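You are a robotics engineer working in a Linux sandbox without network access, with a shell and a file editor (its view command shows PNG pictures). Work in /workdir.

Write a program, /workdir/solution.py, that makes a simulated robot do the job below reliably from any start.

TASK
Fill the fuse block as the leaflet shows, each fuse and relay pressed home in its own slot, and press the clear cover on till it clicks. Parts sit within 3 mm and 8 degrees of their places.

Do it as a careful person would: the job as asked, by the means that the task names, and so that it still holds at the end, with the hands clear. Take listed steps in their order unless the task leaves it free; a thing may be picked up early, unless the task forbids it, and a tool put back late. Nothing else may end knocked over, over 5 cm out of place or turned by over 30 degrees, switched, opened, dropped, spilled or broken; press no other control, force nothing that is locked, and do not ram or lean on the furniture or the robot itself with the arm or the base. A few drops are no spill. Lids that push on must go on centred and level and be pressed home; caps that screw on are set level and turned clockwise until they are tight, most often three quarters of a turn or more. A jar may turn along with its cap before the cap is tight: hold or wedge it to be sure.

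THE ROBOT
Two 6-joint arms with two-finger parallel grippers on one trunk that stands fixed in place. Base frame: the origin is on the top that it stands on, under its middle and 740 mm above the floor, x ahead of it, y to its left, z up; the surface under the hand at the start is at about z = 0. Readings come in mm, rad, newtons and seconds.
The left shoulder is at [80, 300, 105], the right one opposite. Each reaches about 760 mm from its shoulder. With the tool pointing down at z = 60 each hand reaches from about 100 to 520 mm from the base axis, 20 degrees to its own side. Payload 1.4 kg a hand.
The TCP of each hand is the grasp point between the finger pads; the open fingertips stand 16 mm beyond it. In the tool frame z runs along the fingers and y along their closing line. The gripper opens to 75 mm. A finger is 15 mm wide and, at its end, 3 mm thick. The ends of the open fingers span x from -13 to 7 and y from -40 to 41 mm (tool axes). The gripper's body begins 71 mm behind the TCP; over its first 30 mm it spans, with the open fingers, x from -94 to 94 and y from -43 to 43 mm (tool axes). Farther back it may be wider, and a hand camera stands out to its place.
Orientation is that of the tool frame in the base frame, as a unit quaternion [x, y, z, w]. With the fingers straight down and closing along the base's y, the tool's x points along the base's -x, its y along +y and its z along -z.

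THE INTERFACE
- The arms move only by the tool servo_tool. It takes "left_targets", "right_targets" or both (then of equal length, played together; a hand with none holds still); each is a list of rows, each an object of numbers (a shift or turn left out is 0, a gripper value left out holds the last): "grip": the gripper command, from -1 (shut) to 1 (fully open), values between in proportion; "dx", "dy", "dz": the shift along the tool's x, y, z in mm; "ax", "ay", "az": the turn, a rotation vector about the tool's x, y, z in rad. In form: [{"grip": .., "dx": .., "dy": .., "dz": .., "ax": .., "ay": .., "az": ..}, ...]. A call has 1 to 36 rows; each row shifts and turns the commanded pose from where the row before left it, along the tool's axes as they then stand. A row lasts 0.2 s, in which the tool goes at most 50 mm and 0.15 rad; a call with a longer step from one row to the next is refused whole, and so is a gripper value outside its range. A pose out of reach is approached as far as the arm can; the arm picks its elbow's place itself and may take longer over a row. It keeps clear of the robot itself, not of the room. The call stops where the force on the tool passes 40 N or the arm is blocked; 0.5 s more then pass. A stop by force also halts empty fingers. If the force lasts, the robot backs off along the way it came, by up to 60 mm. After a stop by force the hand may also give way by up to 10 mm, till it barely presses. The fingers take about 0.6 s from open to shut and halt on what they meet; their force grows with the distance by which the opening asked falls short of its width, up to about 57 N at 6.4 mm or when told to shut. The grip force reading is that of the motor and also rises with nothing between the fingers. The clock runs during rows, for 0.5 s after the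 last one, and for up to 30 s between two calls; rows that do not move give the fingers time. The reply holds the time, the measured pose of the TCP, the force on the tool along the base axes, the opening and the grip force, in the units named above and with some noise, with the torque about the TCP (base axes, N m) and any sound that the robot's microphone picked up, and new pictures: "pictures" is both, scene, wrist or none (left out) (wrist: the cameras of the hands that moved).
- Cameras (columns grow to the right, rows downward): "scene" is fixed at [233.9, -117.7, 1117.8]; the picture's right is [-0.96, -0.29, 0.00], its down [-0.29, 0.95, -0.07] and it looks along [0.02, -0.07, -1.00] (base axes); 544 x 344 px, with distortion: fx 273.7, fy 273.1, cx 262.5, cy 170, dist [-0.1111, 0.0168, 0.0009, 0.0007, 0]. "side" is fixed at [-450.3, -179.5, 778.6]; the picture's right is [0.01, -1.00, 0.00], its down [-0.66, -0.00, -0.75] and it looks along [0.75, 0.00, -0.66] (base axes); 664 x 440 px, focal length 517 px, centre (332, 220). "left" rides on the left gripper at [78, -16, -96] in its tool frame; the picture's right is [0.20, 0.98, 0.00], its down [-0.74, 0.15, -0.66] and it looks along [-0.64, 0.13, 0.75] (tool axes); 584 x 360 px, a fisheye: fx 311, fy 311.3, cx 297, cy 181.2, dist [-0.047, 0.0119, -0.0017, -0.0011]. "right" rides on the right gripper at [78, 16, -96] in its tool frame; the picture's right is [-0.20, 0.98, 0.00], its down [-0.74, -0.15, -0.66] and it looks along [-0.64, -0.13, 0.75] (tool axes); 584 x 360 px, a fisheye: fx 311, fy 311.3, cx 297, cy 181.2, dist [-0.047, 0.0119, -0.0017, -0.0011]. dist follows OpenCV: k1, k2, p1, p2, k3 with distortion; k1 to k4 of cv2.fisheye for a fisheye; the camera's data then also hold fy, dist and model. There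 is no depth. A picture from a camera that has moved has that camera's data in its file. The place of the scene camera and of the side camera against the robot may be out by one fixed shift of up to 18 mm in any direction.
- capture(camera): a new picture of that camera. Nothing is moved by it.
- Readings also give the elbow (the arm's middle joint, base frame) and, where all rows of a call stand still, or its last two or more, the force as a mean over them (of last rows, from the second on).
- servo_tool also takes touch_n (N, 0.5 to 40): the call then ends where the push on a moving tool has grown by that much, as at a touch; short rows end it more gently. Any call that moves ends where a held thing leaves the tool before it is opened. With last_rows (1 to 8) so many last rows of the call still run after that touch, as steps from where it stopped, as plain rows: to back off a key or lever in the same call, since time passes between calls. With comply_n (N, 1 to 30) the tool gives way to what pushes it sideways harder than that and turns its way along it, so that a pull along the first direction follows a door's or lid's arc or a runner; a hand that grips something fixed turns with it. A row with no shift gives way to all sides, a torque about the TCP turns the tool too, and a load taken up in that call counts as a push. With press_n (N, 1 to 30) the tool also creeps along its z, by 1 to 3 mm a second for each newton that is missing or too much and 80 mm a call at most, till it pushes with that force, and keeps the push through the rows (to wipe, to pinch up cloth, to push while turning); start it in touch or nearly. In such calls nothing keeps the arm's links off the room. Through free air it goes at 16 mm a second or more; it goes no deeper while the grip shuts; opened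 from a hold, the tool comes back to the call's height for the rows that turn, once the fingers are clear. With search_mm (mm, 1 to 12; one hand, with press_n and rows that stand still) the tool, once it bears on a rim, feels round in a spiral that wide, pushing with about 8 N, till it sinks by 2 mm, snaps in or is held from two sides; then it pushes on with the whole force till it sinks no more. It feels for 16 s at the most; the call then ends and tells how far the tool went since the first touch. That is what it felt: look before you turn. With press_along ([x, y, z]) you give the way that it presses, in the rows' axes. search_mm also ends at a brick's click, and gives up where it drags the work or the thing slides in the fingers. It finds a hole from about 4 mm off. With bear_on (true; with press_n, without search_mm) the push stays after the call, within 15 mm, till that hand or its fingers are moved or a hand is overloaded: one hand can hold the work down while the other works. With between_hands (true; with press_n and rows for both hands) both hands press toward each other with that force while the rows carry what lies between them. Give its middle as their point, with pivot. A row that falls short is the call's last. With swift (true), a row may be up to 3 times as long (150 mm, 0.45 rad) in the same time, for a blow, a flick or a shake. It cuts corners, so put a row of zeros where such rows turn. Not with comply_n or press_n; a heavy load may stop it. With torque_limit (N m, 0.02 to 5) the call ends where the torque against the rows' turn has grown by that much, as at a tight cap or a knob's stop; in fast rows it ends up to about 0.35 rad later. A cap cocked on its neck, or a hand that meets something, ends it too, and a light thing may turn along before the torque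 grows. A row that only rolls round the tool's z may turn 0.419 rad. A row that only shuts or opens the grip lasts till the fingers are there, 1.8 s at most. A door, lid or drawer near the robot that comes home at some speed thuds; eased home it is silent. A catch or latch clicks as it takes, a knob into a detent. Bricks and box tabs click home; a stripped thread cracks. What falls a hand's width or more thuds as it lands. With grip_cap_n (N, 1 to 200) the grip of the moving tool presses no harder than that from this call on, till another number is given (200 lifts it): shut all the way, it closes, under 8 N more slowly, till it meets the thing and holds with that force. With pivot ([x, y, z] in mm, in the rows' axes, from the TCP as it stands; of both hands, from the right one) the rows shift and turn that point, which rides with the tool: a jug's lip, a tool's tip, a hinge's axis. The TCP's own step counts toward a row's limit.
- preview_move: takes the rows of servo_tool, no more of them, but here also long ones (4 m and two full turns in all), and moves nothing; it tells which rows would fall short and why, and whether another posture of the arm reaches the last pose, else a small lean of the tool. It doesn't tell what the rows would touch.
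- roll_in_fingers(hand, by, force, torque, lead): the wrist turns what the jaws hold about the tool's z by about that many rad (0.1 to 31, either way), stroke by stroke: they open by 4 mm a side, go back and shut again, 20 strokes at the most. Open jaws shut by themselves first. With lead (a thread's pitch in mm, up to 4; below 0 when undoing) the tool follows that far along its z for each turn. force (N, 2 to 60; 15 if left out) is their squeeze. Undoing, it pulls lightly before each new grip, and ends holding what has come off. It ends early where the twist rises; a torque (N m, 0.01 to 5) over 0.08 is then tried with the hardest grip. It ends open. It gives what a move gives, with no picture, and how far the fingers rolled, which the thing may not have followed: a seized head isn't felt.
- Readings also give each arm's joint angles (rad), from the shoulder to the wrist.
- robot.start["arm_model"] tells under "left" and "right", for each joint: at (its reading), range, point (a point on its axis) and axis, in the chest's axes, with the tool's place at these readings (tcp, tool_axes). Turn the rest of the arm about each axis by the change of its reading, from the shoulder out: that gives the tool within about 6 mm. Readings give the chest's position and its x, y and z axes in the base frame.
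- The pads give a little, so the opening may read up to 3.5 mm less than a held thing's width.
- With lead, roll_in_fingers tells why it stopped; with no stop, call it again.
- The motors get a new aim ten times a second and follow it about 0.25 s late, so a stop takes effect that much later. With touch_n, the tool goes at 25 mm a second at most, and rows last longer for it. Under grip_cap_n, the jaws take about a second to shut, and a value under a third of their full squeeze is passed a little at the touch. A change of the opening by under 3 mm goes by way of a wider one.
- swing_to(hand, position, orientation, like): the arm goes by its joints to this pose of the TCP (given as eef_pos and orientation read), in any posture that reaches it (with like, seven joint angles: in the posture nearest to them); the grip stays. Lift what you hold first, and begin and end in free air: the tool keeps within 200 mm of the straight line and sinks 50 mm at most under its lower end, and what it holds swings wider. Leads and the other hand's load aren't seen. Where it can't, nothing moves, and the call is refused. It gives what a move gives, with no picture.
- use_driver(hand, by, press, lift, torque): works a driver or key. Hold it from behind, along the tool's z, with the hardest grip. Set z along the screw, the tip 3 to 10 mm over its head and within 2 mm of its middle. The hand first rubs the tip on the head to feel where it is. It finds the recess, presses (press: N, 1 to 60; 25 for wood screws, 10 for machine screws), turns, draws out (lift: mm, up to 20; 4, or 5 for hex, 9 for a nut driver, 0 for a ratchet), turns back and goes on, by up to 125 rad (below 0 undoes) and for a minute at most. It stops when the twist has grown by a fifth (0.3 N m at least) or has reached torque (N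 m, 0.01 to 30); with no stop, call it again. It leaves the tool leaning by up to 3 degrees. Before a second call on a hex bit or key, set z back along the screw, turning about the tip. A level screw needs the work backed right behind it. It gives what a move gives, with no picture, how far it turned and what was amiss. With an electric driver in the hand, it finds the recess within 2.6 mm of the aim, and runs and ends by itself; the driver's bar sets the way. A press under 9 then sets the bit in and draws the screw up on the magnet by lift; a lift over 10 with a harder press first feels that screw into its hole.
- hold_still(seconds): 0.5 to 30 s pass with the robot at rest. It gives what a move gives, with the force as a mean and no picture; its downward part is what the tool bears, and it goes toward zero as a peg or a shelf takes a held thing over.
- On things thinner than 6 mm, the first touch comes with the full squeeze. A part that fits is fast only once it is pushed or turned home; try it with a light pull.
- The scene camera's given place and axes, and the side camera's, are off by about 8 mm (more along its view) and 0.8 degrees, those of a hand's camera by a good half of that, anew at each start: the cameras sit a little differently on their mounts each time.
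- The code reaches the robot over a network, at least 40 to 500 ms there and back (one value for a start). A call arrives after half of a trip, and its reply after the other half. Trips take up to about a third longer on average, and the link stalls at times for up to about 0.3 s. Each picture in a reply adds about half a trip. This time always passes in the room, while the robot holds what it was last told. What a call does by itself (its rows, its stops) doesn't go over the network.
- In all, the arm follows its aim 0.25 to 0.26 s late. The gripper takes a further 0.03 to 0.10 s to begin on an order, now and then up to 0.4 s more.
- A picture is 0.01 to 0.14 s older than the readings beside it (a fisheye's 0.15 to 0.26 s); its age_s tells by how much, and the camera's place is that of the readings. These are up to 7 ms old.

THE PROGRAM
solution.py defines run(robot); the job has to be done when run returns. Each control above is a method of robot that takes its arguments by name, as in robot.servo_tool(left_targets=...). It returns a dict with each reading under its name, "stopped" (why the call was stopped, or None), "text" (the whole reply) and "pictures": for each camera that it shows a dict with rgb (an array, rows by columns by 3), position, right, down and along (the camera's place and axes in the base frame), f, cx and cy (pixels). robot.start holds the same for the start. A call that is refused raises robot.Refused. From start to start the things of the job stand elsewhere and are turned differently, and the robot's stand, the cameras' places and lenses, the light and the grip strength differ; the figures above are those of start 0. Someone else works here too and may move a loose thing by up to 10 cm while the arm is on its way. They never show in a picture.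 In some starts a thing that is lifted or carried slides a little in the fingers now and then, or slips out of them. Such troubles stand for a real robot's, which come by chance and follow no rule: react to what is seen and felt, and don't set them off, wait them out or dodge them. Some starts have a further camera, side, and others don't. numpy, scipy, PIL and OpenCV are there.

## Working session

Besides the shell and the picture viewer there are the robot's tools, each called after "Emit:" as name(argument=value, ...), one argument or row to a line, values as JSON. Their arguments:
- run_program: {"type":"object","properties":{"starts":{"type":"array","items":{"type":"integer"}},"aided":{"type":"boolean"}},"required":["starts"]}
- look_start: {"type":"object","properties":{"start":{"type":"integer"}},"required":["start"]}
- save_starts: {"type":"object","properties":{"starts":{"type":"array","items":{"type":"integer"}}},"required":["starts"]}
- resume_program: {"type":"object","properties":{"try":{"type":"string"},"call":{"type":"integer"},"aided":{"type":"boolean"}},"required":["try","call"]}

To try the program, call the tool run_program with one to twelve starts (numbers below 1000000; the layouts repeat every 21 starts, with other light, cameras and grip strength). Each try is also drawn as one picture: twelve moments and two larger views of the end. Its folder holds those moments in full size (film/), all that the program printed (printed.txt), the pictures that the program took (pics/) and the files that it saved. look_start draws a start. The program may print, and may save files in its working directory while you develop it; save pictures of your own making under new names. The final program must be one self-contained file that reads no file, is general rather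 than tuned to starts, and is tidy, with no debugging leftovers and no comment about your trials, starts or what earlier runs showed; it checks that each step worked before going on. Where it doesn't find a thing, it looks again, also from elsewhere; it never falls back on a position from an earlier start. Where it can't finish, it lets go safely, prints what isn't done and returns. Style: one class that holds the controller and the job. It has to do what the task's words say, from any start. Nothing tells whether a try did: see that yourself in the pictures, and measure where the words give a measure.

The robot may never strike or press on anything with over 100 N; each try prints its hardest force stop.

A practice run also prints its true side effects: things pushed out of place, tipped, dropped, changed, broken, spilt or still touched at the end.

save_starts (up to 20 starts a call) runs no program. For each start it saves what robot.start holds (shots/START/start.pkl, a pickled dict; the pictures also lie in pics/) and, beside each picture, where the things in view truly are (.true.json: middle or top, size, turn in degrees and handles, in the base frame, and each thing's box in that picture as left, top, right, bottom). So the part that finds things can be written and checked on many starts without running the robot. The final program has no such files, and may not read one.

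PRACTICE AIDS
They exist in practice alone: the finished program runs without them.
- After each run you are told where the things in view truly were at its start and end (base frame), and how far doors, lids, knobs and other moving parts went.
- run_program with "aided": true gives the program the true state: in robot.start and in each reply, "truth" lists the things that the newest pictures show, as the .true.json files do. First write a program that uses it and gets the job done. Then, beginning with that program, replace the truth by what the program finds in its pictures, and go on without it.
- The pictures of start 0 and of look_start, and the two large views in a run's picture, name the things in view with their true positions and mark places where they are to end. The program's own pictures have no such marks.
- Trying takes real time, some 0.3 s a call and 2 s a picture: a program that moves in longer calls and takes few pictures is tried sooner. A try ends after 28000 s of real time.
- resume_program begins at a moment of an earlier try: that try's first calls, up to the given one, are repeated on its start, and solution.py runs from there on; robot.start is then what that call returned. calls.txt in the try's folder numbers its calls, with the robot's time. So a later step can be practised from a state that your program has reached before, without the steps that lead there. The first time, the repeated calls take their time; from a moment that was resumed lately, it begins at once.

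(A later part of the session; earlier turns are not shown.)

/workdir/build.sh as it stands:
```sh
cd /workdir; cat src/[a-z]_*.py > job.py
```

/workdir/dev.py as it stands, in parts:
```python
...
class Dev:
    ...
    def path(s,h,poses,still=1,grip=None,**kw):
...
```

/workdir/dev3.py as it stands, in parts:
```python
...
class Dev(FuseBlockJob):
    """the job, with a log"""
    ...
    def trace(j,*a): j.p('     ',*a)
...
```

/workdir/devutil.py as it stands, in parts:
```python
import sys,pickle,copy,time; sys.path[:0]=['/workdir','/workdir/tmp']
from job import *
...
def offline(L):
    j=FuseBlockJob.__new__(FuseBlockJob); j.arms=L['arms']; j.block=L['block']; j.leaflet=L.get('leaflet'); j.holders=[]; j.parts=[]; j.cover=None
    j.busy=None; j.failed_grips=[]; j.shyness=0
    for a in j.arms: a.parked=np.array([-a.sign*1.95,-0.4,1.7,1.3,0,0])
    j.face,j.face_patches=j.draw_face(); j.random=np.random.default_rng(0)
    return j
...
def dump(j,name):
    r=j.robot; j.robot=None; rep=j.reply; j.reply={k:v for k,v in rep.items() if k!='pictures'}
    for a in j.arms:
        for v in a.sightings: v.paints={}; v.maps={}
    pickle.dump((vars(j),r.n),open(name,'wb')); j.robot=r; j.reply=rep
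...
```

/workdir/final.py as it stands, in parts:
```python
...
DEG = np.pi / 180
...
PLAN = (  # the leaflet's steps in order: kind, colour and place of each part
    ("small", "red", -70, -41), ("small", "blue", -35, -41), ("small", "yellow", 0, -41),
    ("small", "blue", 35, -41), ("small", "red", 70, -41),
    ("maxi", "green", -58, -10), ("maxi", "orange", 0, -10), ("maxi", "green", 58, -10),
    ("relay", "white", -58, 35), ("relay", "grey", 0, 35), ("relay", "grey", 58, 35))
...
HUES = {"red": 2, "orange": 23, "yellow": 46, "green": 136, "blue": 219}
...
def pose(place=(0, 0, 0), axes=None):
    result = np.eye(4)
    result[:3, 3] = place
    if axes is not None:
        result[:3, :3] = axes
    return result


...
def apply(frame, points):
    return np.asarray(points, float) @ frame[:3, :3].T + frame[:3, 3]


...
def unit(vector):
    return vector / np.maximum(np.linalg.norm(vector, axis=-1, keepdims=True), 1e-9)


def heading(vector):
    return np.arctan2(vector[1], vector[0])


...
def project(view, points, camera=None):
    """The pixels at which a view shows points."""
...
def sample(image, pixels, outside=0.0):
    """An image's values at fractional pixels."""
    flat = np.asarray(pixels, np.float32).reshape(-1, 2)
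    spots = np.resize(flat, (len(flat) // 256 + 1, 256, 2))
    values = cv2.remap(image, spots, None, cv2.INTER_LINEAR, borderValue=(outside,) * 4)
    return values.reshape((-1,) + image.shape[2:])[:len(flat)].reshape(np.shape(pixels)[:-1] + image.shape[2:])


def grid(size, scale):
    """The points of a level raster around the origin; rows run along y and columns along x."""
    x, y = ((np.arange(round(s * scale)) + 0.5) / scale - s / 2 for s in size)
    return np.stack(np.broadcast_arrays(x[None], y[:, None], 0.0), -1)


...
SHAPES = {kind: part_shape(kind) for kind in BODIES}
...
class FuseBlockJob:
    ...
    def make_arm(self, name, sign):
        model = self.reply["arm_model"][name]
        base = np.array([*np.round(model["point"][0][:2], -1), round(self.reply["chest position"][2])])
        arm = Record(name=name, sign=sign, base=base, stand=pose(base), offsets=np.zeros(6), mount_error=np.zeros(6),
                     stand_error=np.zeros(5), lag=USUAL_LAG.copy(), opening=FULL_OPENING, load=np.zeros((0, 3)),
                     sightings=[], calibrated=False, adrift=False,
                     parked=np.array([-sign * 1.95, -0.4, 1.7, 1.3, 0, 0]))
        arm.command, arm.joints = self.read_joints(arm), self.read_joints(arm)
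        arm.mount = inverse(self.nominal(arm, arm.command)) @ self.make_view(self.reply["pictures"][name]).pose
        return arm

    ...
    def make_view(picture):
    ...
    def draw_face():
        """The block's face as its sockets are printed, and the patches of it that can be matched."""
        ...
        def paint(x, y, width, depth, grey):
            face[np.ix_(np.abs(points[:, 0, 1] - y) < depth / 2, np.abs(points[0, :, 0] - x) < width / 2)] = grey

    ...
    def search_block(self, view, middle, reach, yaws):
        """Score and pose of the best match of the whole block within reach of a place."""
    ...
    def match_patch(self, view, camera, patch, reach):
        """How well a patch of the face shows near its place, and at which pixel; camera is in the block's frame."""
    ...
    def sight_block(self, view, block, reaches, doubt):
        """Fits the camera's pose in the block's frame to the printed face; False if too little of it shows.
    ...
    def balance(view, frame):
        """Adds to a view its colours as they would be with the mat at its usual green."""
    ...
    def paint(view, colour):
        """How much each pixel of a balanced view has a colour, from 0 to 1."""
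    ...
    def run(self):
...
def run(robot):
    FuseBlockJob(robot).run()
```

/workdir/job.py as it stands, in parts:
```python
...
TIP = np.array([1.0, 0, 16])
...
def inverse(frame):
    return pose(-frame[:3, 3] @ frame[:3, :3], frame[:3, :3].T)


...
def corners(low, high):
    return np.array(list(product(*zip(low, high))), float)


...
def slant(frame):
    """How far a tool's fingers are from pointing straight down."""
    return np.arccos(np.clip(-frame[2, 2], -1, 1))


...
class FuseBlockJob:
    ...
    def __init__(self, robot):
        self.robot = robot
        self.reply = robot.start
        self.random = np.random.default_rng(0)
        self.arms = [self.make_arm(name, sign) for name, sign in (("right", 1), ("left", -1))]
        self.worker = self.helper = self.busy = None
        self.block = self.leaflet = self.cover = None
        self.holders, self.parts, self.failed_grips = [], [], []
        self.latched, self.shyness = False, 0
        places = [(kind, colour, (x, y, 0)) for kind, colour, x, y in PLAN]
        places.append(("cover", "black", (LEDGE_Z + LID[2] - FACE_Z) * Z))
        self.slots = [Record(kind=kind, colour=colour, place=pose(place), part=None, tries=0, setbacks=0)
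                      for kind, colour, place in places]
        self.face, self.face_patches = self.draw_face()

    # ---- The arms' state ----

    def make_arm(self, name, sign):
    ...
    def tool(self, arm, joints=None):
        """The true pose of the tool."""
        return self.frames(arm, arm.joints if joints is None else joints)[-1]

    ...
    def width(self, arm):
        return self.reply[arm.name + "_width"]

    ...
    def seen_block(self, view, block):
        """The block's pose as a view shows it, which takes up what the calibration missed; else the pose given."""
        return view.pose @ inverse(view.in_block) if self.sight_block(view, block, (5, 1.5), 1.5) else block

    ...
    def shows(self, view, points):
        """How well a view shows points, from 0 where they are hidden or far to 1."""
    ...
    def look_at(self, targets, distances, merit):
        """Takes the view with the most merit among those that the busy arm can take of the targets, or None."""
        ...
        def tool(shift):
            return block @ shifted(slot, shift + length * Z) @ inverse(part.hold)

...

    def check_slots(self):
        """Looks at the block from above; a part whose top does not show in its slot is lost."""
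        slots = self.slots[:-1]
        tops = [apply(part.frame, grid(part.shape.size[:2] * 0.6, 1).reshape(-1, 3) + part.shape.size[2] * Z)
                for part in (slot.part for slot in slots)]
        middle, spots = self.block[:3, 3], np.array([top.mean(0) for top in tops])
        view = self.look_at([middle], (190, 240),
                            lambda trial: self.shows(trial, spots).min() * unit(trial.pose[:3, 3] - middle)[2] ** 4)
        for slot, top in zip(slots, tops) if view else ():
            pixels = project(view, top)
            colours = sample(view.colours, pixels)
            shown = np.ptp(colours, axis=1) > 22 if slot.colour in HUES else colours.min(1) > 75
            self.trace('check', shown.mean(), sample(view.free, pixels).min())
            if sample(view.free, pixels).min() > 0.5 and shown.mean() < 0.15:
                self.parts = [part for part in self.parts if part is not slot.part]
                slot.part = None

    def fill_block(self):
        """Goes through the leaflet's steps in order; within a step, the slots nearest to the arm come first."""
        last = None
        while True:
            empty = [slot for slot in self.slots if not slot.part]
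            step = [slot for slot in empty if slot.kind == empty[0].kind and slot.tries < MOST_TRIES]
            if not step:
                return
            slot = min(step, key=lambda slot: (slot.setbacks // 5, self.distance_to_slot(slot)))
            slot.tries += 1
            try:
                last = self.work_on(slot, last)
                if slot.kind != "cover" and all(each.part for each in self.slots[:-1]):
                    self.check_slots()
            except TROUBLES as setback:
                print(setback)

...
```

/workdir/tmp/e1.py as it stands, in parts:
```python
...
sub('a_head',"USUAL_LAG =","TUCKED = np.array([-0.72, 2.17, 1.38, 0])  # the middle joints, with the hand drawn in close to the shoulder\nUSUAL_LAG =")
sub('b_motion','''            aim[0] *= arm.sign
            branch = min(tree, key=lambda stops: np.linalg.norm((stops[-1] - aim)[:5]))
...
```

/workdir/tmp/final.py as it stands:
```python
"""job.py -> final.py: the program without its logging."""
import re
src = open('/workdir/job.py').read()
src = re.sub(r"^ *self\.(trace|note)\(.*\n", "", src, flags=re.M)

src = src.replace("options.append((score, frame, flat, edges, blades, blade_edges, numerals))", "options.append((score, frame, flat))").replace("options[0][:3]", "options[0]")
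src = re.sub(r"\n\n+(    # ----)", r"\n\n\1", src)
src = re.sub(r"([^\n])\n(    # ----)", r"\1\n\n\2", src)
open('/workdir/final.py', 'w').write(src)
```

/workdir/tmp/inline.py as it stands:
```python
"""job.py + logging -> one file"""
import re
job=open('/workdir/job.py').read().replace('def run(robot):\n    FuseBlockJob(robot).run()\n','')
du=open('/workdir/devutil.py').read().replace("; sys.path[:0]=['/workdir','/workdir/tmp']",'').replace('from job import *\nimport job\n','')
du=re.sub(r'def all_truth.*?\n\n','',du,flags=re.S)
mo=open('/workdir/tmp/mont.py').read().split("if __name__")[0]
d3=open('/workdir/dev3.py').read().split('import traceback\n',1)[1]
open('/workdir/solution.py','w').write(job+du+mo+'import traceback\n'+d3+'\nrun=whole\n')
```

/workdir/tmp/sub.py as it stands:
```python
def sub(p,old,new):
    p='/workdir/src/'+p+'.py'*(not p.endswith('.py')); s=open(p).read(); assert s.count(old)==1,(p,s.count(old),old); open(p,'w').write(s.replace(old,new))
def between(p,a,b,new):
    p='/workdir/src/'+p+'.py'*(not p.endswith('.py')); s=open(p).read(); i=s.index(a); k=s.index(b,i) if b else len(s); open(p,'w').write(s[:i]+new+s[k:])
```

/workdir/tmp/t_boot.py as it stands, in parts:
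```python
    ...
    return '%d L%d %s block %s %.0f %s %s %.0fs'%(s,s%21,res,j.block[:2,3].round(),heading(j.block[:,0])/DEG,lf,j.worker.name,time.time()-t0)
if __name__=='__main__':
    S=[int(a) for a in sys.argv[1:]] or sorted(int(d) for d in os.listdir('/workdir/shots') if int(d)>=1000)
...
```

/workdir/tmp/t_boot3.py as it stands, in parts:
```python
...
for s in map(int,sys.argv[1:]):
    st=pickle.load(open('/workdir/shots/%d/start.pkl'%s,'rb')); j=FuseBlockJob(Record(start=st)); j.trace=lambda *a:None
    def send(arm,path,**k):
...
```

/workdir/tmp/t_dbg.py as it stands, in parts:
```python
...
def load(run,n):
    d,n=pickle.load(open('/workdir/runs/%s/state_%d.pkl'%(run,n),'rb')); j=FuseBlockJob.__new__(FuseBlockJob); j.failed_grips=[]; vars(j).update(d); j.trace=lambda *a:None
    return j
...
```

```bash
cd /workdir; cat > tmp/t_check.py <<'EOF'
import sys,glob,json,os; sys.path[:0]=['/workdir']
from devutil import *
from multiprocessing import Pool
from PIL import Image
L=pickle.load(open('/workdir/runs/055_start1012/log.pkl','rb'))
def one(run):
    cv2.setNumThreads(1)
    j=offline(L); j.trace=lambda *a:None; j.face,j.face_patches=L['face'],L['patches']
    s=int(run.split('start')[1]); 
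    st=pickle.load(open('/workdir/shots/%d/start.pkl'%(s%21),'rb'))
    v=j.make_view(st['pictures']['scene']); f0=j.face; j.face,_=j.draw_face(); _,B=j.search_block(v,np.array([300.,0]),480,np.arange(0,360,5)*DEG); j.face=f0
    F=sorted(f for f in glob.glob(run+'/pics/*.json') if not f.split('/')[-1].startswith('000')); out=[]
    for f in F[:8]+F[-30:]:
        d=json.load(open(f)); 
        if d.get('model')!='fisheye': continue
        p=np.array(d['position']); sight=p-B[:3,3]
        if unit(sight)[2]<0.88 or not 170<np.linalg.norm(sight)<420: continue
        d['rgb']=np.array(Image.open(f[:-5]+'.png').convert('RGB')); v=j.make_view(d)
        sc,b=j.search_block(v,B[:3,3],60,heading(B[:,0])+DEG*np.arange(-9,10,1.5))
        if not j.sight_block(v,b,(7,7,3,1.5),30) or v.patches<8: continue
        j.balance(v,B); v.pose=B@v.in_block; row=[]
        for kind,colour,x,y in PLAN:
            S=SHAPES[kind]; top=apply(B@pose((x,y,0)),grid(S.size[:2]*0.6,1).reshape(-1,3)+S.size[2]*Z)
            px=project(v,top); c=sample(v.colours,px)
            old=(np.ptp(c,axis=1)>22 if colour in HUES else c.min(1)>75).mean()
            new=(np.ptp(c,axis=1)>15+0.2*c.max(1)).mean() if colour in HUES else old
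            pa=sample(j.paint(v,colour),px).mean() if colour in HUES else 0
            k=[(q[2],q[3]) for q in PLAN].index((x,y))
            row.append((old,new,pa,j.match_patch(v,v.in_block,j.face_patches[k],1.5)[0]))
        out.append((f,f in F[:8],np.array(row)))
    return out
if __name__=='__main__':
    R=sorted(glob.glob('/workdir/runs/05[0157]_start*'))
    with Pool(2) as p: res=sum(p.map(one,R),[])
    pickle.dump(res,open('/workdir/tmp/check.pkl','wb'))
    for f,early,row in res:
        print(f.split('runs/')[1][:-5].replace('/pics',''),'E' if early else 'F',' | '.join(' '.join('%2d'%min(99,100*max(x,0)) for x in row[:n,k]) for k,n in enumerate((11,8,8,11))))
EOF
time OMP_NUM_THREADS=1 python3 tmp/t_check.py > tmp/check.txt; grep -c . tmp/check.txt; grep ' F ' tmp/check.txt; grep ' E ' tmp/check.txt | head -40
```

```text
117
050_start1000/596_right F 99 99 99 99 99  0  0 70  0  0  0 | 78 96 87 96 72  0  0 38 | 59 66 51 68 59  0  0 26 |  0  0  0 78 80  0  0  0  0  0  0
050_start1001/515_left F 99 99 99 99 99 81 99 92 99 99 99 | 84 93 81 96 75 48 67 47 | 66 72 57 75 62 42 51 40 |  0  0 83  0  0  0  0  0  0 36 20
050_start1002/477_right F 99 99 99 99 99 75 99 42 93 99 99 | 78 75 99 99 87 50 71 23 | 59 59 57 82 70 40 53 21 |  0 76 81 66  0  0  0  0  0  0 27
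050_start1002/523_right F 99 99 99 99 99 84 99 94 99 97 99 | 87 93 99 99 96 50 83 50 | 70 75 69 88 81 39 54 36 |  0  0  0  0  0  0  0  0  0 20 22
050_start1002/526_right F 99 99 99 99 99 96 99 97 99 99 99 | 99 99 99 99 93 50 80 50 | 73 85 63 94 72 33 53 37 |  0  0  0  0  0  0  0  0  7 16 32
050_start1002/529_right F 99 99 99  0  0 86 99  0 99 91  0 | 66 90 90  0  0 52 66  0 | 56 66 57  0  0 37 52  0 |  0  0  0  0  0  0  0  0  0 19  0
050_start1002/532_right F  0  0 99 99 99 78 98 82 99 94 91 |  0  0 93 90 81 53 70 53 |  0  0 61 72 66 42 57 45 |  0  0  0  0  0  0  0  0  8 17 33
050_start1002/535_right F  0  0 99 99 99 72 99 74 99 98 99 |  0  0 99 90 90 54 73 48 |  0  0 59 69 67 45 57 43 |  0  0  0  0  0  0  0  0  6 16 33
050_start1002/571_right F 60 99 99 99  0 13  0  0 49 99 92 |  6 63 45 69  0  0  0  0 |  0 52  3 47  0  0  0  0 |  0  0  0  0  0  0  0  0  0  0  0
050_start1003/386_right F 12 99 99 99 99  0  0 82 68 95  0 | 12 69 75 90 48  0  0 46 | 10 59 53 60 24  0  0 16 |  0  0 13  0  0 94 94  0 96 49 20
050_start1003/432_right F 99 99 75  0  0  0 91 78 27  4  3 | 60 78 51  0  0  0 62 52 | 60 63 41  0  0  0 53 45 | 45  0  0  0  0 98  0  0 97 71 62
050_start1003/435_right F 45 99 99 99 99  0 92 73  0 77 50 | 27 78 69 66 66  0 56 30 | 26 58 52 60 56  0 46  0 |  0  0  0  0  0  0  0  0  0 53 57
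050_start1003/487_right F 99 99 99 99  0 98 97 36  0  4 78 | 72 75 78 63  0 47 62  0 | 58 62 54 56  0 38 49  0 |  0  0  0  0  0  0  0  0  0 82  0
050_start1003/524_right F 99 99 99 99 99 60 98 82 99 99 71 | 75 81 90 75 57 45 63 47 | 62 65 59 58 41 35 50 33 | 54  0  0  0  0  0  0  0  0 13  0
050_start1004/375_right F 99 99 99 99  0 64 95  0 21 31 41 | 63 78 75 99  0 15 63  0 | 55 59 50 75  0  0 49  0 |  0  0  0  0  0  0  0  0 56 36 96
050_start1004/412_right F  0  0 93 99 99 82 98 93 83 21  0 |  0  0 69 99 81 54 65 51 |  0  0 51 79 64 46 54 41 |  0  0  0  0  0  0  0  0 35 98 95
050_start1004/474_right F 99 99 99 99 99 86 98 77 99 99 99 | 63 90 81 99 84 47 62 48 | 56 61 52 83 65 36 50 40 |  0  0 81  0  0  0 77 62  0  0  0
050_start1005/366_right F 99 99 99 99 33 98  0  0 14 66 17 | 78 96 63 90 27 48  0  0 | 64 68 52 68 26 39  0  0 |  0  0  0  0  0  0 87  0 96 38 89
050_start1005/477_right F 99 99 99 99 99 63 99 84 99 99 94 | 66 69 75 90 75  0 63 50 | 55 55 48 69 64  0 45 39 |  0  0  0  0  0  0  0  0  0  0 36
051_start1006/376_right F  0 99 99 99 99 51  0 92 68 97  0 |  0 84 75 63 69 20  0 47 |  0 64 45 51 53  9  0 34 |  0  0  0  0  0  0 89  0 93 42  0
051_start1006/425_right F  0  0  0  0  0 73 98 70 12 39 70 |  0  0  0  0  0 45 67 48 |  0  0  0  0  0 35 51 44 |  0  0  0  0  0  0  0  0 97 98 71
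051_start1006/465_right F 99 99 99 99  0 95 98  0  0  5 35 | 66 84 81 66  0 46 62  0 | 50 68 52 57  0 32 48  0 |  0  0  0  0  0  0  0  0  0 85  0
051_start1006/504_right F 99 99 99 99 99 56 99 70 86 98 61 | 75 99 90 78 63 42 65 44 | 62 74 57 51 50 30 49 15 |  0  0  0  0  0  0  0  0  0  0  0
051_start1007/476_right F 99 99 99 99 99 99 94 80 99 96 51 | 66 99 63 96 75 52 61 33 | 56 88 25 72 67 41 48  0 |  0  0  0  0  0  0  0  0  0 18 19
051_start1008/396_right F 99 99 99 99 99 86 99  0 14  9  5 | 78 96 87 93 66 50 67  0 | 64 70 58 70 62 38 52  0 |  0  0  0 76  0  0  0 96 97 97 36
051_start1008/426_right F  0  0 42 99 99 77 98 94 73 29  0 |  0  0 27 99 87 54 61 48 |  0  0 21 76 65 44 50 37 |  0  0  0  0  0  0  0  0 30 97 92
051_start1008/497_right F 99 99 99 99 99 99 99 81 99 96 94 | 69 87 90 96 81 53 61 47 | 58 68 61 78 63 40 51 40 |  0 80  0  0 53  0  0  0  0 24 28
051_start1009/483_right F 63 96 99 96 99 75  0 88 53 92 18 | 36 69 78 66 69 50  0 51 | 30 61 54 55 55 40  0 31 |  0  0  0  0  0  0 90  0 95 53 52
051_start1009/547_right F  0  0  0  0 99 71 98 77 39 68 94 |  0  0  0  0 78 54 72 52 |  0  0  0  0 64 46 57 44 |  0  0  0  0  0  0  0  0 98 75 29
051_start1009/588_right F 99 96 99 99 99 82 99 75 99 99 90 | 99 78 87 84 87 48 73 47 | 74 63 59 69 70 43 52 40 |  0  0  0  0  0  0  0  0  5 26 20
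051_start1010/034_right F  0  0  0  0  0  0  0  0  8 20 51 |  0  0  0  0  0  0  0  0 |  0  0  0  0  0  0  0  0 | 96 95 95  0  0 72 97  0 98 98 96
051_start1010/046_right F  0  0  0  0  0  0  0  0  0  0  8 |  0  0  0  0  0  0  0  0 |  0  0  0  0  0  0  0  0 | 89 91 92 91  0 89 91 92 92 94 91
051_start1010/055_right F  0  0  0  0  0  0  0  0 16 42 28 |  0  0  0  0  0  0  0  0 |  0  0  0  0  0  0  0  0 |  0 89 89 89 93  0 89 90  0 96 93
051_start1010/066_right F  0  0  0  0  0  0  0  0  1  3  2 |  0  0  0  0  0  0  0  0 |  0  0  0  0  0  0  0  0 |  0 94 92 91 94 92 92 91 95 94 88
051_start1010/081_right F  0  0  0  0  0  0  0  0  8 15  5 |  0  0  0  0  0  0  0  0 |  0  0  0  0  0  0  0  0 |  0 94 94 93 95  0 96 94  0 97 92
051_start1010/084_right F  0  0  0  0  9  0  0  0  0  7 22 |  0  0  0  0  0  0  0  0 |  0  0  0  0  0  0  0  0 | 92 93 95 93  0 91 94  0 94 96  0
051_start1011/524_right F 99 99 99 99 99 88 98 99 99 91 99 | 66 99 66 87 60 48 64 52 | 54 76 33 54 54 37 50 39 |  0  0  0  0  0  0  0 70  0 32  0
055_start1012/451_right F  0  0  9 99 99 97 98 98 50 35  0 |  0  0  9 99 84 60 70 55 |  0  0  6 86 67 49 58 44 |  0  0  0  0  0  0  0  0 43 97 96
055_start1012/556_right F 99 99 99 99 99 82 99 99 99 92 99 | 84 99 93 99 87 50 67 54 | 65 83 61 85 69 44 53 44 |  0  0  0 74  0  0  0  0  0 32 24
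055_start1015/401_right F  0  0  0  6 99 99 81 99 99 92 25 |  0  0  0  6 63 56 61 56 |  0  0  0  4 59 45 54 45 |  0  0  0  0  0  0  0  0 15 65 96
055_start1015/441_right F 93 99 99 99 99 99 92 95 85 90 74 | 36 99 72 99 66 54 58 48 |  8 74 56 84 57 28 49 39 |  0  0  0  0  0  0 60  0  0 25 27
055_start1015/464_right F  0 99 96 99 99  0 52 97  0  0 94 |  0 78 39 99 57  0 32 51 |  0 27  5 86 56  0 26 43 |  0  0  0  0  0  0  0 57  0  0  0
055_start1018/486_right F 99 99 99 99 99 91 99 98 99 99 99 | 75 99 75 99 87 52 60 53 | 64 79 58 84 67 42 51 43 | 76 79  0  0 55  0  0  0  0 24 21
055_start1023/409_right F 99 99 99 99  0 67 99  0 13 31 54 | 69 81 75 93  0 21 61  0 | 57 60 52 70  0  0 46  0 |  0  0  0  0  0  0  0 94 53 38 96
055_start1023/514_right F  0  0  0  0  0 81 98 78 99 97 71 |  0  0  0  0  0 50 73 55 |  0  0  0  0  0 44 59 47 |  0  0  0  0  0  0  0  0  6 24 75
055_start1023/531_right F 99 99 99 99 99 90 99 85 99 98 94 | 75 69 72 93 75 47 57 48 | 57 44 15 70 64 34 44 43 |  0  0  0  0  0  0  0  0  0  0  0
055_start1028/407_right F 99 99 99 99  0 73 95  0  8 33 48 | 69 90 66 96  0 18 58  0 | 58 64 51 70  0  0 46  0 |  0  0  0  0  0  0  0  0 53  0 96
055_start1028/489_right F  0 39 99 99 99  0 92 99  0 83  4 |  0 36 66 81 60  0 60 48 |  0 31 33 65 49  0 53 39 |  0  0  0  0  0  0  0  0  0  0 85
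055_start1028/506_right F 99 99 99 99 99 93 97 83 99 99 50 | 63 87 78 93 63 44 51 47 | 55 63 54 68 56  6 24 43 |  0  0  0  0  0  0  0  0  0 60 24
057_start1040/337_right F 99 99 99 99 81 47 77  0 19 28 54 | 57 54 54 87 45 24 55  0 | 55 34 23 66 36  0 44  0 |  0  0  0  0  0  0  0 95 96  0 95
057_start1040/420_right F  0  0  0 39 99 96 97 99 99 54 27 |  0  0  0 33 69 55 67 53 |  0  0  0 24 61 46 55 43 |  0  0  0  0 50  0  0  0 13 84 95
057_start1040/460_right F 99 99 99 99 99 97 99 84 99 99 99 | 63 72 81 87 72 47 63 50 | 53 59 54 67 63 38 50 37 |  0  0 84  0  0  0  0  0 10 30  0
057_start1040/484_right F 99 99 99 99 99 92 98 85  0  0  0 | 69 75 60 72 78 48 57 46 | 54 56 19 55 60 33 47 29 |  0  0  0 77 77 50  0 71  0  0  0
057_start1041/670_right F 99 99 18  0  0 83 47  0 90 84  0 | 63 90 18  0  0 48 28  0 | 60 67 16  0  0 41 22  0 |  0  0  0  0  0  0  0  0 43  0  0
057_start1041/693_right F 99 99 99 99 90 82 99 96 96 94 96 | 81 90 99 93 54 52 66 53 | 67 69 62 68 43 39 52 43 | 56  0  0  0  0  0  0  0  0 16  0
057_start1042/330_right F 99 99 99 48  0 81 99  0 32 61  5 | 63 93 72 45  0 25 65  0 | 51 66 52 37  0  0 51  0 |  0  0  0  0  0  0  0  0 73 64  0
057_start1042/394_right F  0  0  0  0 99 85 94 98 99 41 33 |  0  0  0  0 69 55 66 54 |  0  0  0  0 59 44 56 44 |  0  0  0  0  0  0  0  0 12 95 96
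057_start1042/435_right F 99 99 99 99 99 90 99 65 99 93 88 | 60 63 93 96 72 47 66 47 | 48 41 58 75 62  7 49 39 |  0  0  0  0  0  0  0  0  0  0  0
057_start1042/472_right F  0 99 96 99 60 22 32  0  0 76 68 |  0 63 42 69  0  1 23  0 |  0 50  0 47  0  0  6  0 |  0  0  0  0  0  0  0  0  0  0 22
057_start1043/508_left F 99 99 36 99 99 77 94 98 99 97 99 | 75 99  0 99 69 47 60 48 | 65 82  0 76 58 42 49 39 |  0  0 91  0  0 56 76  0  0 37 24
057_start1044/464_right F 99 99 99 99 99 88 98 97 99 99 99 | 81 99 87 96 69 52 61 52 | 63 79 57 72 61 42 50 42 |  0 78  0  0  0  0  0  0 27 22 25
057_start1045/331_right F 54 99 99 99 99  0  0 84 69 98  0 | 36 84 78 78 60  0  0 46 | 32 63 54 58 51  0  0 29 |  0  0  0  0  0 92 90  0 94 49 25
057_start1045/378_right F  0  0  0  6 99  0 99 77 25 33  3 |  0  0  0  6 84  0 75 53 |  0  0  0  5 65  0 58 46 |  0  0  0  0  0  0  0  0 98 76 61
057_start1045/381_right F 99 99 99 99 99  0 99 62  3 67 53 | 90 72 84 81 66  0 66  3 | 67 62 57 63 57  0 50  0 |  0  0  0  0  0  0  0  0  0 42 57
057_start1045/434_right F 99 99 99 99  0 83 99 28  8  3 82 | 90 84 99 69  0 47 72  0 | 72 63 60 59  0 40 53  0 |  0  0  0  0  0  0  0  0  0 84  0
057_start1045/474_right F 99 99 99 99 99 62 99 71 82 94 66 | 99 96 99 90 63 47 78 46 | 79 74 68 68 32 37 54 11 |  0  0  0  0  0  0 58  0  0 16  0
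050_start1000/018_right E  0  0  0  0  0  0  0  0 33 16  0 |  0  0  0  0  0  0  0  0 |  0  0  0  0  0  0  0  0 | 91 91 91 87 91 91 91 88  0 96 88
050_start1000/021_right E  0  0  0  0  0  0  0  0 55 45 20 |  0  0  0  0  0  0  0  0 |  0  0  0  0  0  0  0  0 | 96 97 96 93  0 94 96 94 97 97 91
050_start1001/025_left E  0  0  0  0  0  0  0  0 64 84 15 |  0  0  0  0  0  0  0  0 |  0  0  0  0  0  0  0  0 |  0  0 95 84  0  0 97 95  0 98 95
050_start1002/010_right E  0  0  0  0  0  0  0  0 26 45 36 |  0  0  0  0  0  0  0  0 |  0  0  0  0  0  0  0  0 | 96 96 95 92 94 96 94 92  0 96 91
050_start1002/018_right E  0  0  0  0  0  0  0  0 32 36  6 |  0  0  0  0  0  0  0  0 |  0  0  0  0  0  0  0  0 | 94 93 91 89 91 96 93 89 98 96 89
050_start1003/008_right E  0  0  0  0  0  0  0  0 46 21 12 |  0  0  0  0  0  0  0  0 |  0  0  0  0  0  0  0  0 | 97 97 97 97 96 97 98 96 96 98 90
050_start1003/022_right E  0  0  0  0  0  0  0  0 26 30 23 |  0  0  0  0  0  0  0  0 |  0  0  0  0  0  0  0  0 |  0 95 95 93 95 94 94 93 94 94 90
050_start1004/014_right E  0  0  0  0  0  0  0  0 19 30 23 |  0  0  0  0  0  0  0  0 |  0  0  0  0  0  0  0  0 | 93 92 93 89  0 91 92 92 94 94 88
050_start1004/017_right E  0  0  0  0  0  0  0  0 36 21 16 |  0  0  0  0  0  0  0  0 |  0  0  0  0  0  0  0  0 | 90 90 89 86 89 90 90 90  0 95 90
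050_start1004/029_right E 12  6  3  0  0  0  0  0 38 35  3 |  0  0  0  0  0  0  0  0 |  0  0  0  0  0  0  0  0 | 96 98 98 95 95 98 98 95 84 98 93
050_start1005/008_right E  0  0  0  0  0  0  0  0 53 23 10 |  0  0  0  0  0  0  0  0 |  0  0  0  0  0  0  0  0 |  0 96 95 96 97 97 97 96 98 98 78
050_start1005/022_right E  0  0  0  3  0  0  0  0  9 39  0 |  0  0  0  0  0  0  0  0 |  0  0  0  0  0  0  0  0 | 95 94 92  0  0 95 94  0 97 97  0
051_start1006/008_right E  0  0  0  0  0  0  0  0 70 93 23 |  0  0  0  0  0  0  0  0 |  0  0  0  0  0  0  0  0 |  0  0  0 90 93  0 93 92 97 97 91
051_start1006/017_right E  0  0  0  0  0  0  0  0 13 43  7 |  0  0  0  0  0  0  0  0 |  0  0  0  0  0  0  0  0 | 90 92 92 91 94 91 93 92 95 95  0
051_start1006/021_right E  0  0  0  0  0  0  0  0 38 55 18 |  0  0  0  0  0  0  0  0 |  0  0  0  0  0  0  0  0 |  0 94 95 91 92  0 93 93  0 96 89
051_start1007/011_right E  3  0  0  0  0  0  0  0 22 31  3 |  0  0  0  0  0  0  0  0 |  0  0  0  0  0  0  0  0 | 97 97 96 92 94 97 96 92 98 97 92
051_start1007/018_right E  0  0  0  0  0  0  0  0 16 23 41 |  0  0  0  0  0  0  0  0 |  0  0  0  0  0  0  0  0 | 97 98 97 96  0 96 96  0 96 97 95
051_start1007/023_right E  3  9 36 39  0  0  0  2  7 21 79 |  0  0  0  0  0  0  0  0 |  0  0  0  0  0  0  0  0 | 94 95 95 95  0 95 96  0 97 97 96
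051_start1007/029_right E  0  0  0  0  0  0  0  0 22 33 19 |  0  0  0  0  0  0  0  0 |  0  0  0  0  0  0  0  0 | 95 94 94 89 94 94 94 91 97 95 89
051_start1008/008_right E  0  0  0  0  0  0  0  0 37 13  5 |  0  0  0  0  0  0  0  0 |  0  0  0  0  0  0  0  0 | 93 92 92 89 91 90 90 88 94 92 86
051_start1008/013_right E  0  0  0  0  0  0  0  0 14 34 26 |  0  0  0  0  0  0  0  0 |  0  0  0  0  0  0  0  0 | 95 95 95 92  0 92 94 92 95 95 89
051_start1009/008_right E  0  0  6  0  0  0  0  0 53 73 18 |  0  0  0  0  0  0  0  0 |  0  0  0  0  0  0  0  0 |  0  0  0 94 93  0 97 95 98 98 94
051_start1009/023_right E  0  0  0  0  0  0  0  0  2 60  0 |  0  0  0  0  0  0  0  0 |  0  0  0  0  0  0  0  0 | 92 92 92 92  0 94 87  0 90 92  0
051_start1010/008_right E  0  0 15  0  6  0  0  3 39 45 89 |  0  0  0  0  0  0  0  0 |  0  0  0  0  0  0  0  0 |  0  0  0 92 94  0 94 95  0 98 93
051_start1010/014_right E  0  0  0  3  3  0  0  1 32 53 91 |  0  0  0  0  0  0  0  0 |  0  0  0  0  0  0  0  0 | 89  0 76 87 91 90 71 91 96 95 92
051_start1010/008_right E  0  0 15  0  6  0  0  3 39 45 89 |  0  0  0  0  0  0  0  0 |  0  0  0  0  0  0  0  0 |  0  0  0 92 94  0 94 95  0 98 93
051_start1010/014_right E  0  0  0  3  3  0  0  1 32 53 91 |  0  0  0  0  0  0  0  0 |  0  0  0  0  0  0  0  0 | 89  0 76 87 91 90 71 91 96 95 92
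051_start1011/008_right E  0  0  0  0  0  0  0  0 14 55 58 |  0  0  0  0  0  0  0  0 |  0  0  0  0  0  0  0  0 | 91 91 91 88 91 91 91 89  0 94 88
051_start1011/019_right E  0  0 15 39  0  0  0  0  0  6 17 |  0  0  0  0  0  0  0  0 |  0  0  0  0  0  0  0  0 | 93 95 95  0  0 95 96  0 96 97 95
055_start1012/008_right E  0  6  0  0  0  0  0  0  7 10  1 |  0  0  0  0  0  0  0  0 |  0  0  0  0  0  0  0  0 |  0 97 97 96 96  0 97 95  0 97 94
055_start1012/012_right E  0  0  0  0  0  0  0  0 32 42 47 |  0  0  0  0  0  0  0  0 |  0  0  0  0  0  0  0  0 | 96 97 97 96  0 96 96  0 97 97 95
055_start1015/008_right E  0  0  0  0  0  0  0  0 42 10  0 |  0  0  0  0  0  0  0  0 |  0  0  0  0  0  0  0  0 |  0  0 97 95 96  0 97 94 97 97 91
055_start1018/008_right E  0  0  0  0  0  0  0  0 16  3  7 |  0  0  0  0  0  0  0  0 |  0  0  0  0  0  0  0  0 |  0 98 98 94 96  0 96 94  0 97 92
055_start1018/016_right E  0  0  0  0  0  0  0  0 10 31 27 |  0  0  0  0  0  0  0  0 |  0  0  0  0  0  0  0  0 | 98 98 98 96  0 95 97 96 97 97 93
055_start1018/026_right E  0  0  0  0  0  0  0  0  0  4  3 |  0  0  0  0  0  0  0  0 |  0  0  0  0  0  0  0  0 | 98 98 98 96 97 98 98 96  0 98 94
055_start1023/008_right E  0  0  0  0  0  0  0  0  0 42 27 |  0  0  0  0  0  0  0  0 |  0  0  0  0  0  0  0  0 | 97 97 96 92 95  0 96 93  0 97 92
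055_start1023/014_right E  0  0  0  0  0  0  0  0  5 16 64 |  0  0  0  0  0  0  0  0 |  0  0  0  0  0  0  0  0 | 96 97 97 97  0 96 97 96 97 98 96
055_start1028/010_right E  0  0  0  0  0  0  0  0 32  6  0 |  0  0  0  0  0  0  0  0 |  0  0  0  0  0  0  0  0 |  0 98 98 96 97 98 98 96 97 97 92
055_start1028/015_right E  0  0  0  0  0  0  0  0 18 16 26 |  0  0  0  0  0  0  0  0 |  0  0  0  0  0  0  0  0 | 95 96 95 93  0 95 94 93 95 95 91
055_start1028/018_right E  0  0  0  0  0  0  0  0 32 22  5 |  0  0  0  0  0  0  0  0 |  0  0  0  0  0  0  0  0 | 92 93 93 90 93 93 94 92  0 97 92
real	0m46.455s
user	1m27.109s
sys	0m2.082s
```

```bash
cd /workdir; cat > tmp/e3.py <<'EOF'
import sys; sys.path[:0]=['/workdir/tmp']
from sub import *
between('y_job','    def check_slots(self):','    def fill_block(self):','''    def is_empty(self, slot, view, block):
        """Whether a view shows no colour where a slot's fuse should be, or a relay's socket bare; None if hidden."""
        size, patch = slot.part.shape.size, self.face_patches[self.slots.index(slot)]
        spots = grid(size[:2] * 0.6, 1) + size[2] * Z if slot.colour in HUES else grid(np.array(patch[2:]) + 4, 1)
        pixels = project(view, apply(block @ slot.place, spots.reshape(-1, 3)))
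        if sample(view.free, pixels).min() < 0.5:
            return None
        if slot.colour not in HUES:
            return self.match_patch(view, inverse(block) @ view.pose, patch, 3)[0] > 0.7
        colours = sample(view.colours, pixels)
        self.trace('check', slot.colour, np.mean(np.ptp(colours, axis=1) > 15 + 0.2 * colours.max(1)))
        return np.mean(np.ptp(colours, axis=1) > 15 + 0.2 * colours.max(1)) < 0.1

    def check_slots(self):
        """Looks at the block from above until each filled slot has been seen; a part that is not there is lost."""
        unseen, middle = [slot for slot in self.slots if slot.part], self.block[:3, 3]
        for _ in range(3):
            spots = np.array([apply(slot.part.frame, slot.part.shape.corners[:8]) for slot in unseen]).reshape(-1, 3)
            view = unseen and self.look_at([middle], (190, 240), lambda trial: (
                self.shows(trial, spots).reshape(-1, 8).min(1).mean() * unit(trial.pose[:3, 3] - middle)[2]) ** 4)
            if not view:
                return
            block = self.seen_block(view, self.block)
            verdicts = [(slot, self.is_empty(slot, view, block)) for slot in unseen]
            unseen = [slot for slot, empty in verdicts if empty is None]
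            self.trace('verdicts', [empty for _, empty in verdicts])
            for slot in (slot for slot, empty in verdicts if empty):
                print("%s %s: it has come out of its slot" % (slot.colour, slot.kind))
                self.parts = [part for part in self.parts if part is not slot.part]
                slot.part = None

''')
sub('y_job','''                if slot.kind != "cover" and all(each.part for each in self.slots[:-1]):''','''                if slot.kind != "cover" and all(each.part for each in step):''')
sub('y_job','''        size, patch = slot.part.shape.size, self.face_patches[self.slots.index(slot)]
''','''        size, patch = slot.part.shape.size, slot.patch
''')
sub('b_motion','''        self.slots = [Record(kind=kind, colour=colour, place=pose(place), part=None, tries=0, setbacks=0)
                      for kind, colour, place in places]
        self.face, self.face_patches = self.draw_face()
''','''        self.face, self.face_patches = self.draw_face()
        self.slots = [Record(kind=kind, colour=colour, place=pose(place), patch=patch, part=None, tries=0, setbacks=0)
                      for (kind, colour, place), patch in zip(places, self.face_patches + [None])]
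''')
EOF
python3 tmp/e3.py; sh build.sh; python3 tmp/lint.py job.py; python3 tmp/inline.py; cat >> solution.py <<'EOF'
_cs=Dev.check_slots
def cs(j):
    if any(s.part for s in j.slots if s.kind=='maxi'): _cs(j)
Dev.check_slots=cs
_tr=Dev.take_reply
def tr2(j,arm,reply,path=()):
    _tr(j,arm,reply,path); t=j.tool(arm); j.p('        @',j.robot.n,apply(inverse(j.block),apply(t,TIP)).round(1) if j.block is not None else '',round(slant(t)/DEG),'w',j.width(arm),np.array(reply[arm.name+'_ft_force']))
Dev.take_reply=tr2
EOF
python3 -c "import solution"
```

```text
args persist in get_bearings
args persist in run
args persist in run
args persist in run
```

Emit:
run_program(
  starts=[1043],
  aided=true,
)

```text
start 1043: the program ran to its end; ended at 998 s after 491 calls; force stops 0; side effects: none; picture: runs/058_start1043/film.png
truly, at the start (base frame, mm): red small fuse middle [197.0, 552.0, 10.0], turned 154.0 degrees; blue small fuse middle [184.0, 324.0, 10.0], turned -174.0 degrees; yellow small fuse middle [425.0, 344.0, 10.0], turned 104.0 degrees; blue small fuse middle [429.0, 507.0, 10.0], turned -42.0 degrees; red small fuse middle [176.0, 483.0, 10.0], turned -166.0 degrees; green maxi fuse middle [164.0, 279.0, 5.0], turned -13.0 degrees; orange maxi fuse middle [264.0, 708.0, 5.0], turned -147.0 degrees; green maxi fuse middle [444.0, 659.0, 5.0], turned 44.0 degrees; white cube relay middle [287.0, -148.0, 19.0], turned -40.0 degrees; grey cube relay middle [157.0, -3.0, 19.0], turned 69.0 degrees; grey cube relay middle [440.0, 231.0, 19.0], turned -130.0 degrees; clear fuse cover middle [537.0, -16.0, 33.0], turned -65.0 degrees; leaflet middle [625.0, 361.0, 133.0], turned -89.0 degrees; fuse holder middle [305.0, 550.0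, 9.0], turned -90.0 degrees; relay holder middle [265.0, 10.0, 9.0], turned -90.0 degrees
truly, at the end (base frame, mm): red small fuse middle [269.0, 210.0, 47.0], turned 90.0 degrees; blue small fuse middle [269.0, 315.0, 47.0], turned 90.0 degrees; yellow small fuse middle [269.0, 281.0, 47.0], turned 90.0 degrees; blue small fuse middle [269.0, 245.0, 47.0], turned -90.0 degrees; red small fuse middle [269.0, 350.0, 47.0], turned 90.0 degrees; green maxi fuse middle [300.0, 222.0, 48.0], turned 90.0 degrees; orange maxi fuse middle [300.0, 280.0, 48.0], turned 90.0 degrees; green maxi fuse middle [300.0, 338.0, 48.0], turned 90.0 degrees; white cube relay middle [345.0, 338.0, 52.0], turned -90.0 degrees; grey cube relay middle [345.0, 280.0, 52.0], turned -90.0 degrees; grey cube relay middle [345.0, 222.0, 52.0], turned -90.0 degrees; clear fuse cover middle [310.0, 280.0, 66.0], turned -90.0 degrees; fuse holder middle [305.0, 550.0, 9.0], turned -90.0 degrees; thermostat box middle [-390.0, -560.0, 20.0], turned 180.0 degrees
green maxi: the arm was stopped on its way
green maxi: the arm was stopped on its way
All parts are home and the cover is on.
```

```bash
cd /workdir; python3 tmp/final.py; cp final.py solution.py; cp final.py final_058.py; F=runs/058_start1043/out.txt; grep -n "MOVE\|check\|verdict\|RECOVER\|END" $F; A=$(grep -n "MOVE.*orange" $F | tail -1 | cut -d: -f1); sed -n "$A,+75p" $F | cut -c1-220
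```

```text
206:MOVE n 99 t 264 blue small at [ -44. -126.  -31.] left  x 0 0 open 33.10 33.10 HOME [-35. -41.   0.]
240:MOVE n 119 t 304 yellow small at [-65. 115. -31.] left  x 0 0 open 33.10 33.10 HOME [  0. -41.   0.]
274:MOVE n 139 t 337 red small at [-204. -134.  -31.] left  x 0 0 open 33.10 33.10 HOME [-70. -41.   0.]
306:MOVE n 158 t 372 blue small at [-228.  119.  -31.] left  x 0 0 open 33.10 33.10 HOME [ 35. -41.   0.]
346:MOVE n 181 t 411 red small at [-273. -112.  -31.] left  x 0 0 open 33.10 33.10 HOME [ 70. -41.   0.]
380:MOVE n 201 t 448 orange maxi at [-435.  -51.  -39.] left  x 5 5 open 43.20 43.20 to [-11.  33.   4.]
399:MOVE n 214 t 478 orange maxi at [ 1. 31.  4.] left  x 40 50 open 43.20 43.20 HOME [  0. -10.   0.]
452:MOVE n 250 t 531 green maxi at [-375.  139.  -40.] left  z 25 25 open 48.30 48.30 to [-11.  33.   4.]
471:MOVE n 263 t 558 green maxi at [ 1. 37.  4.] left  x 40 50 open 43.20 43.20 HOME [-58. -10.   0.]
521:MOVE n 297 t 610 green maxi at [   7. -148.  -40.] left  x 35 55 open 43.20 43.20 HOME [ 58. -10.   0.]
530:RECOVER 302 the arm was stopped on its way w 43.20 False
545:MOVE n 310 t 640 green maxi at [   7. -149.  -40.] left  x 35 55 open 43.20 43.20 HOME [ 58. -10.   0.]
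553:RECOVER 314 the arm was stopped on its way w 43.10 False
568:MOVE n 322 t 673 green maxi at [   6. -148.  -40.] left  x 30 30 open 36.20 43.20 to [-11.  35.   4.]
587:MOVE n 335 t 702 green maxi at [ 2. 33.  4.] left  x 35 55 open 43.20 43.20 HOME [ 58. -10.   0.]
639:      check red 0.67
640:      check blue 1.00
641:      check yellow 0.52
642:      check blue 0.97
643:      check red 0.70
644:      check green 0.48
645:      check orange 0.57
646:      check green 0.52
647:      verdicts [np.False_, np.False_, np.False_, np.False_, np.False_, np.False_, np.False_, np.False_]
648:MOVE n 372 t 765 grey relay at [ 284. -154.  -19.] left  y 0 0 open 41.40 41.40 HOME [-0. 35.  0.]
685:MOVE n 394 t 812 white relay at [429. -24. -19.] left  y 20 20 open 41.40 41.40 HOME [-58.  35.   0.]
720:MOVE n 415 t 853 grey relay at [ 50. 130. -19.] left  x 0 0 open 41.40 41.40 HOME [58. 35.  0.]
758:      check red 0.70
759:      check blue 1.00
760:      check yellow 0.73
761:      check blue 1.00
762:      check red 0.73
763:      check green 0.49
764:      check orange 0.62
765:      check green 0.52
766:      verdicts [np.False_, np.False_, np.False_, np.False_, np.False_, np.False_, np.False_, np.False_, None, np.False_, np.False_]
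770:      verdicts [np.False_]
771:MOVE n 442 t 899 black cover at [297. 227.  13.] left  y 40 40 open 27.20 27.20 to [-435. -165.    4.]
817:MOVE n 469 t 953 black cover at [-434. -164.   13.] left  y 10 10 open 27.20 27.20 HOME [ 0. -0. 36.]
851:END 998 490 cpu 57 10:52:23
MOVE n 214 t 478 orange maxi at [ 1. 31.  4.] left  x 40 50 open 43.20 43.20 HOME [  0. -10.   0.]
        @ 215 [-0.5 29.7 39.1] 4 w 42.80 [-0.7  1.2 -1.5]
        @ 216 [15.  31.  43.3] 40 w 42.80 [-0.4  1.4 -0.2]
        @ 217 [15.2 31.  43.4] 40 w 42.80 [-1.2  0.6 -0.4]
      confirm 0.92 0.70 0.89 0.00 [ 0.82  0.15 -2.56 -0.01 -1.32  0.02]
       T-me [-4.7 -0.4  0.7] yaw 4.0 tilt 90 (me 90)
        @ 218 [-4.8 28.9 19.4] 40 w 42.80 [ 0.4 -0.4  1.4]
      miss [-1.68 -0.35  0.14]
        @ 219 [-5.1 29.8 20.8] 40 w 42.80 [-0.2  0.2  0.8]
      miss [-0.72  0.    1.55]
        @ 220 [-4.7 30.4  6.1] 40 w 42.80 [-0.2 -0.1  1.9]
        @ 221 [-5.2 29.9  6. ] 41 w 27.80 [ 0.3 -1.2  2.8]
      closed 27.80 [-0.57  0.38 -0.23]
        @ 222 [-5.2 29.9  6. ] 41 w 27.80 [ 1.8 -0.7  1.2]
      held True 9 moved [-0.99  0.03 -0.26] [ 0.17 -0.02 -0.37] [0.75 0.91] w 27.80 T-me [-5.1 -1.   0.4] yaw 4.0 tilt 90 (me 91)
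        @ 223 [-4.9 30.2 45.7] 41 w 27.80 [-1.4  0.7 -1.7]
        @ 224 [  0.5 -12.2  53.4] 50 w 27.80 [-0.7 -1.8 -3.1]
        @ 225 [  0.4 -12.2  53.3] 50 w 27.80 [-0.9 -1.4  0. ]
      held False 19 moved [-0.21  0.35  0.42] [ 0.3  -0.32 -0.36] [0.84 0.68] w 27.80 T-me [-6.2  0.   0.4] yaw 90.0 tilt 0 (me 1)
        @ 226 [ -0.6 -14.1  23.2] 49 w 27.80 [1.3 1.1 1. ]
      miss [-1.78  0.91  0.06]
        @ 227 [  0.5 -12.4  25.6] 50 w 27.80 [0.1 0.1 0. ]
      miss [-0.17 -0.19  2.51]
        @ 228 [  0.6 -11.9  19.4] 50 w 27.80 [-0.5 -0.4 -2.6]
        @ 229 [  1.  -12.   19.4] 50 w 27.80 [-0.7  0.2  1.2]
      note [ 0.    0.    1.24  0.38 -0.91 10.  ] False T-me [-6.4 -0.4 -0.6] yaw 90.0 tilt 0 (me 0)
        @ 231 [  0.2 -11.8  17.3] 50 w 28.00 [-0.6  0.8  0.7]
        @ 233 [ -0.4 -12.   17.1] 50 w 28.00 [3.  0.  3.4]
      press 12.00 False False [3.  0.  3.4]
        @ 235 [  0.  -11.9  17.1] 50 w 28.00 [ 3.  -1.   1.9]
        @ 236 [  0.  -11.9  17.1] 50 w 28.00 [ 1.2 -1.4  1.8]
      note [-0.61  1.19 -2.62 10.  ] False T-me [-5.5 -0.4  0.6] yaw 90.0 tilt 1 (me 1)
      press 20.00 False False [ 1.2 -1.4  1.8]
        @ 238 [ -0.2 -12.   16.5] 50 w 28.00 [ 1.2 -0.6  2.2]
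        @ 239 [ -0.8 -21.3   7.5] 48 w 42.70 [-0.1 -0.2  1.2]
      ! 240 515  ["left hand out of reach, approached as far as the arm can: row 2 (row 2: the arm would meet the robot's body; short by 8.0 mm and 0.0 rad)"] w 43.10
        @ 240 [ -1.6 -26.5   8.1] 46 w 43.10 [ 0.2 -1.5 -4.1]
        @ 241 [  1.6 -25.8  10. ] 46 w 0.00 [-0.4 -0.4 -1.1]
        @ 242 [  0.1 -25.5   8.8] 46 w 0.00 [-1.5 -0.3 -1.1]
        @ 243 [ 0.7 -6.7 60.6] 1 w 0.00 [3.1 0.4 2.4]
        @ 244 [-0.2 -7.1 31.9] 0 w 0.00 [ 1.1 -0.3  2.5]
      miss [ 2.9   0.22 -1.09]
        @ 245 [ -0.6 -10.2  31.9] 0 w 0.00 [ 1.3 -0.1  2. ]
      miss [-0.18  0.6  -1.02]
        @ 246 [ -0.2 -12.5  27.9] 1 w 0.00 [0.1 0.5 5.4]
        @ 247 [  0.1 -14.1  24.9] 1 w 0.00 [-0.7  0.5 13.2]
      press 12.00 True False [-0.7  0.5 13.2]
      ! 248 528  ['heard: snap'] w 0.00
        @ 248 [ -0.6 -13.9  20.7] 1 w 0.00 [ 1.7  0.6 20. ]
      press 20.00 True True [ 1.7  0.6 20. ]
        @ 249 [ -0.4 -14.2  21.6] 1 w 0.00 [1.1 0.  4.1]
        @ 250 [ 0.1 -9.1 54.5] 0 w 0.00 [-0.4  0.3 -0.6]
   HOME 531
MOVE n 250 t 531 green maxi at [-375.  139.  -40.] left  z 25 25 open 48.30 48.30 to [-11.  33.   4.]
        @ 251 [-0.1 -8.5 57. ] 0 w 48.60 [-0.8  0.3 -0.5]
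        @ 252 [-371.5  130.    -3.7] 26 w 48.60 [2.9 1.8 1.9]
        @ 253 [-371.6  129.6   -4.7] 25 w 48.60 [-6.7 -5.5 -1.6]
      confirm 0.70 0.61 0.95 0.18 [-0.33 -0.47 -0.    0.    0.03 -0.04]
       T-me [-4.9 -0.8  1.2] yaw 44.0 tilt 90 (me 90)
        @ 254 [-379.9  137.2  -28.1] 25 w 48.60 [2.2 1.7 2. ]
      miss [ 0.41 -1.57  0.27]
        @ 255 [-382.7  135.9  -29.2] 25 w 48.60 [0.9 0.9 1.1]
      miss [-0.9   1.25 -0.86]
        @ 256 [-382.3  137.4  -41.7] 25 w 48.60 [0.6 0.4 2.6]
        @ 257 [-382.7  137.2  -41.7] 25 w 32.50 [-1.6 -0.8  1.4]
      closed 32.50 [-0.26  0.38 -0.04]
        @ 258 [-381.4  137.3   -4.4] 25 w 32.50 [-6.2 -6.4 -2.5]
        @ 259 [-4.3 39.4 45.5] 26 w 32.50 [0.9 0.1 1.3]
        @ 260 [-4.8 38.3  9.1] 25 w 32.50 [1.1 1.8 1.5]
        @ 261 [-5.4 41.   2.7] 26 w 32.50 [-0.7  0.5  3.2]
        @ 262 [-3.5 41.2  2.9] 26 w 48.70 [ 0.  -0.4  2.7]
        @ 263 [-4.5 37.5 39.8] 25 w 48.70 [ 0.  -1.5 -2. ]
MOVE n 263 t 558 green maxi at [ 1. 37.  4.] left  x 40 50 open 43.20 43.20 HOME [-58. -10.   0.]
        @ 264 [-5.6 37.  39.6] 25 w 42.70 [ 0.3 -0.8 -1.6]
        @ 265 [14.8 37.3 44.6] 40 w 42.70 [0.3 0.3 1.4]
        @ 266 [14.8 37.3 44.5] 40 w 42.70 [-0.2  1.   0.2]
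```

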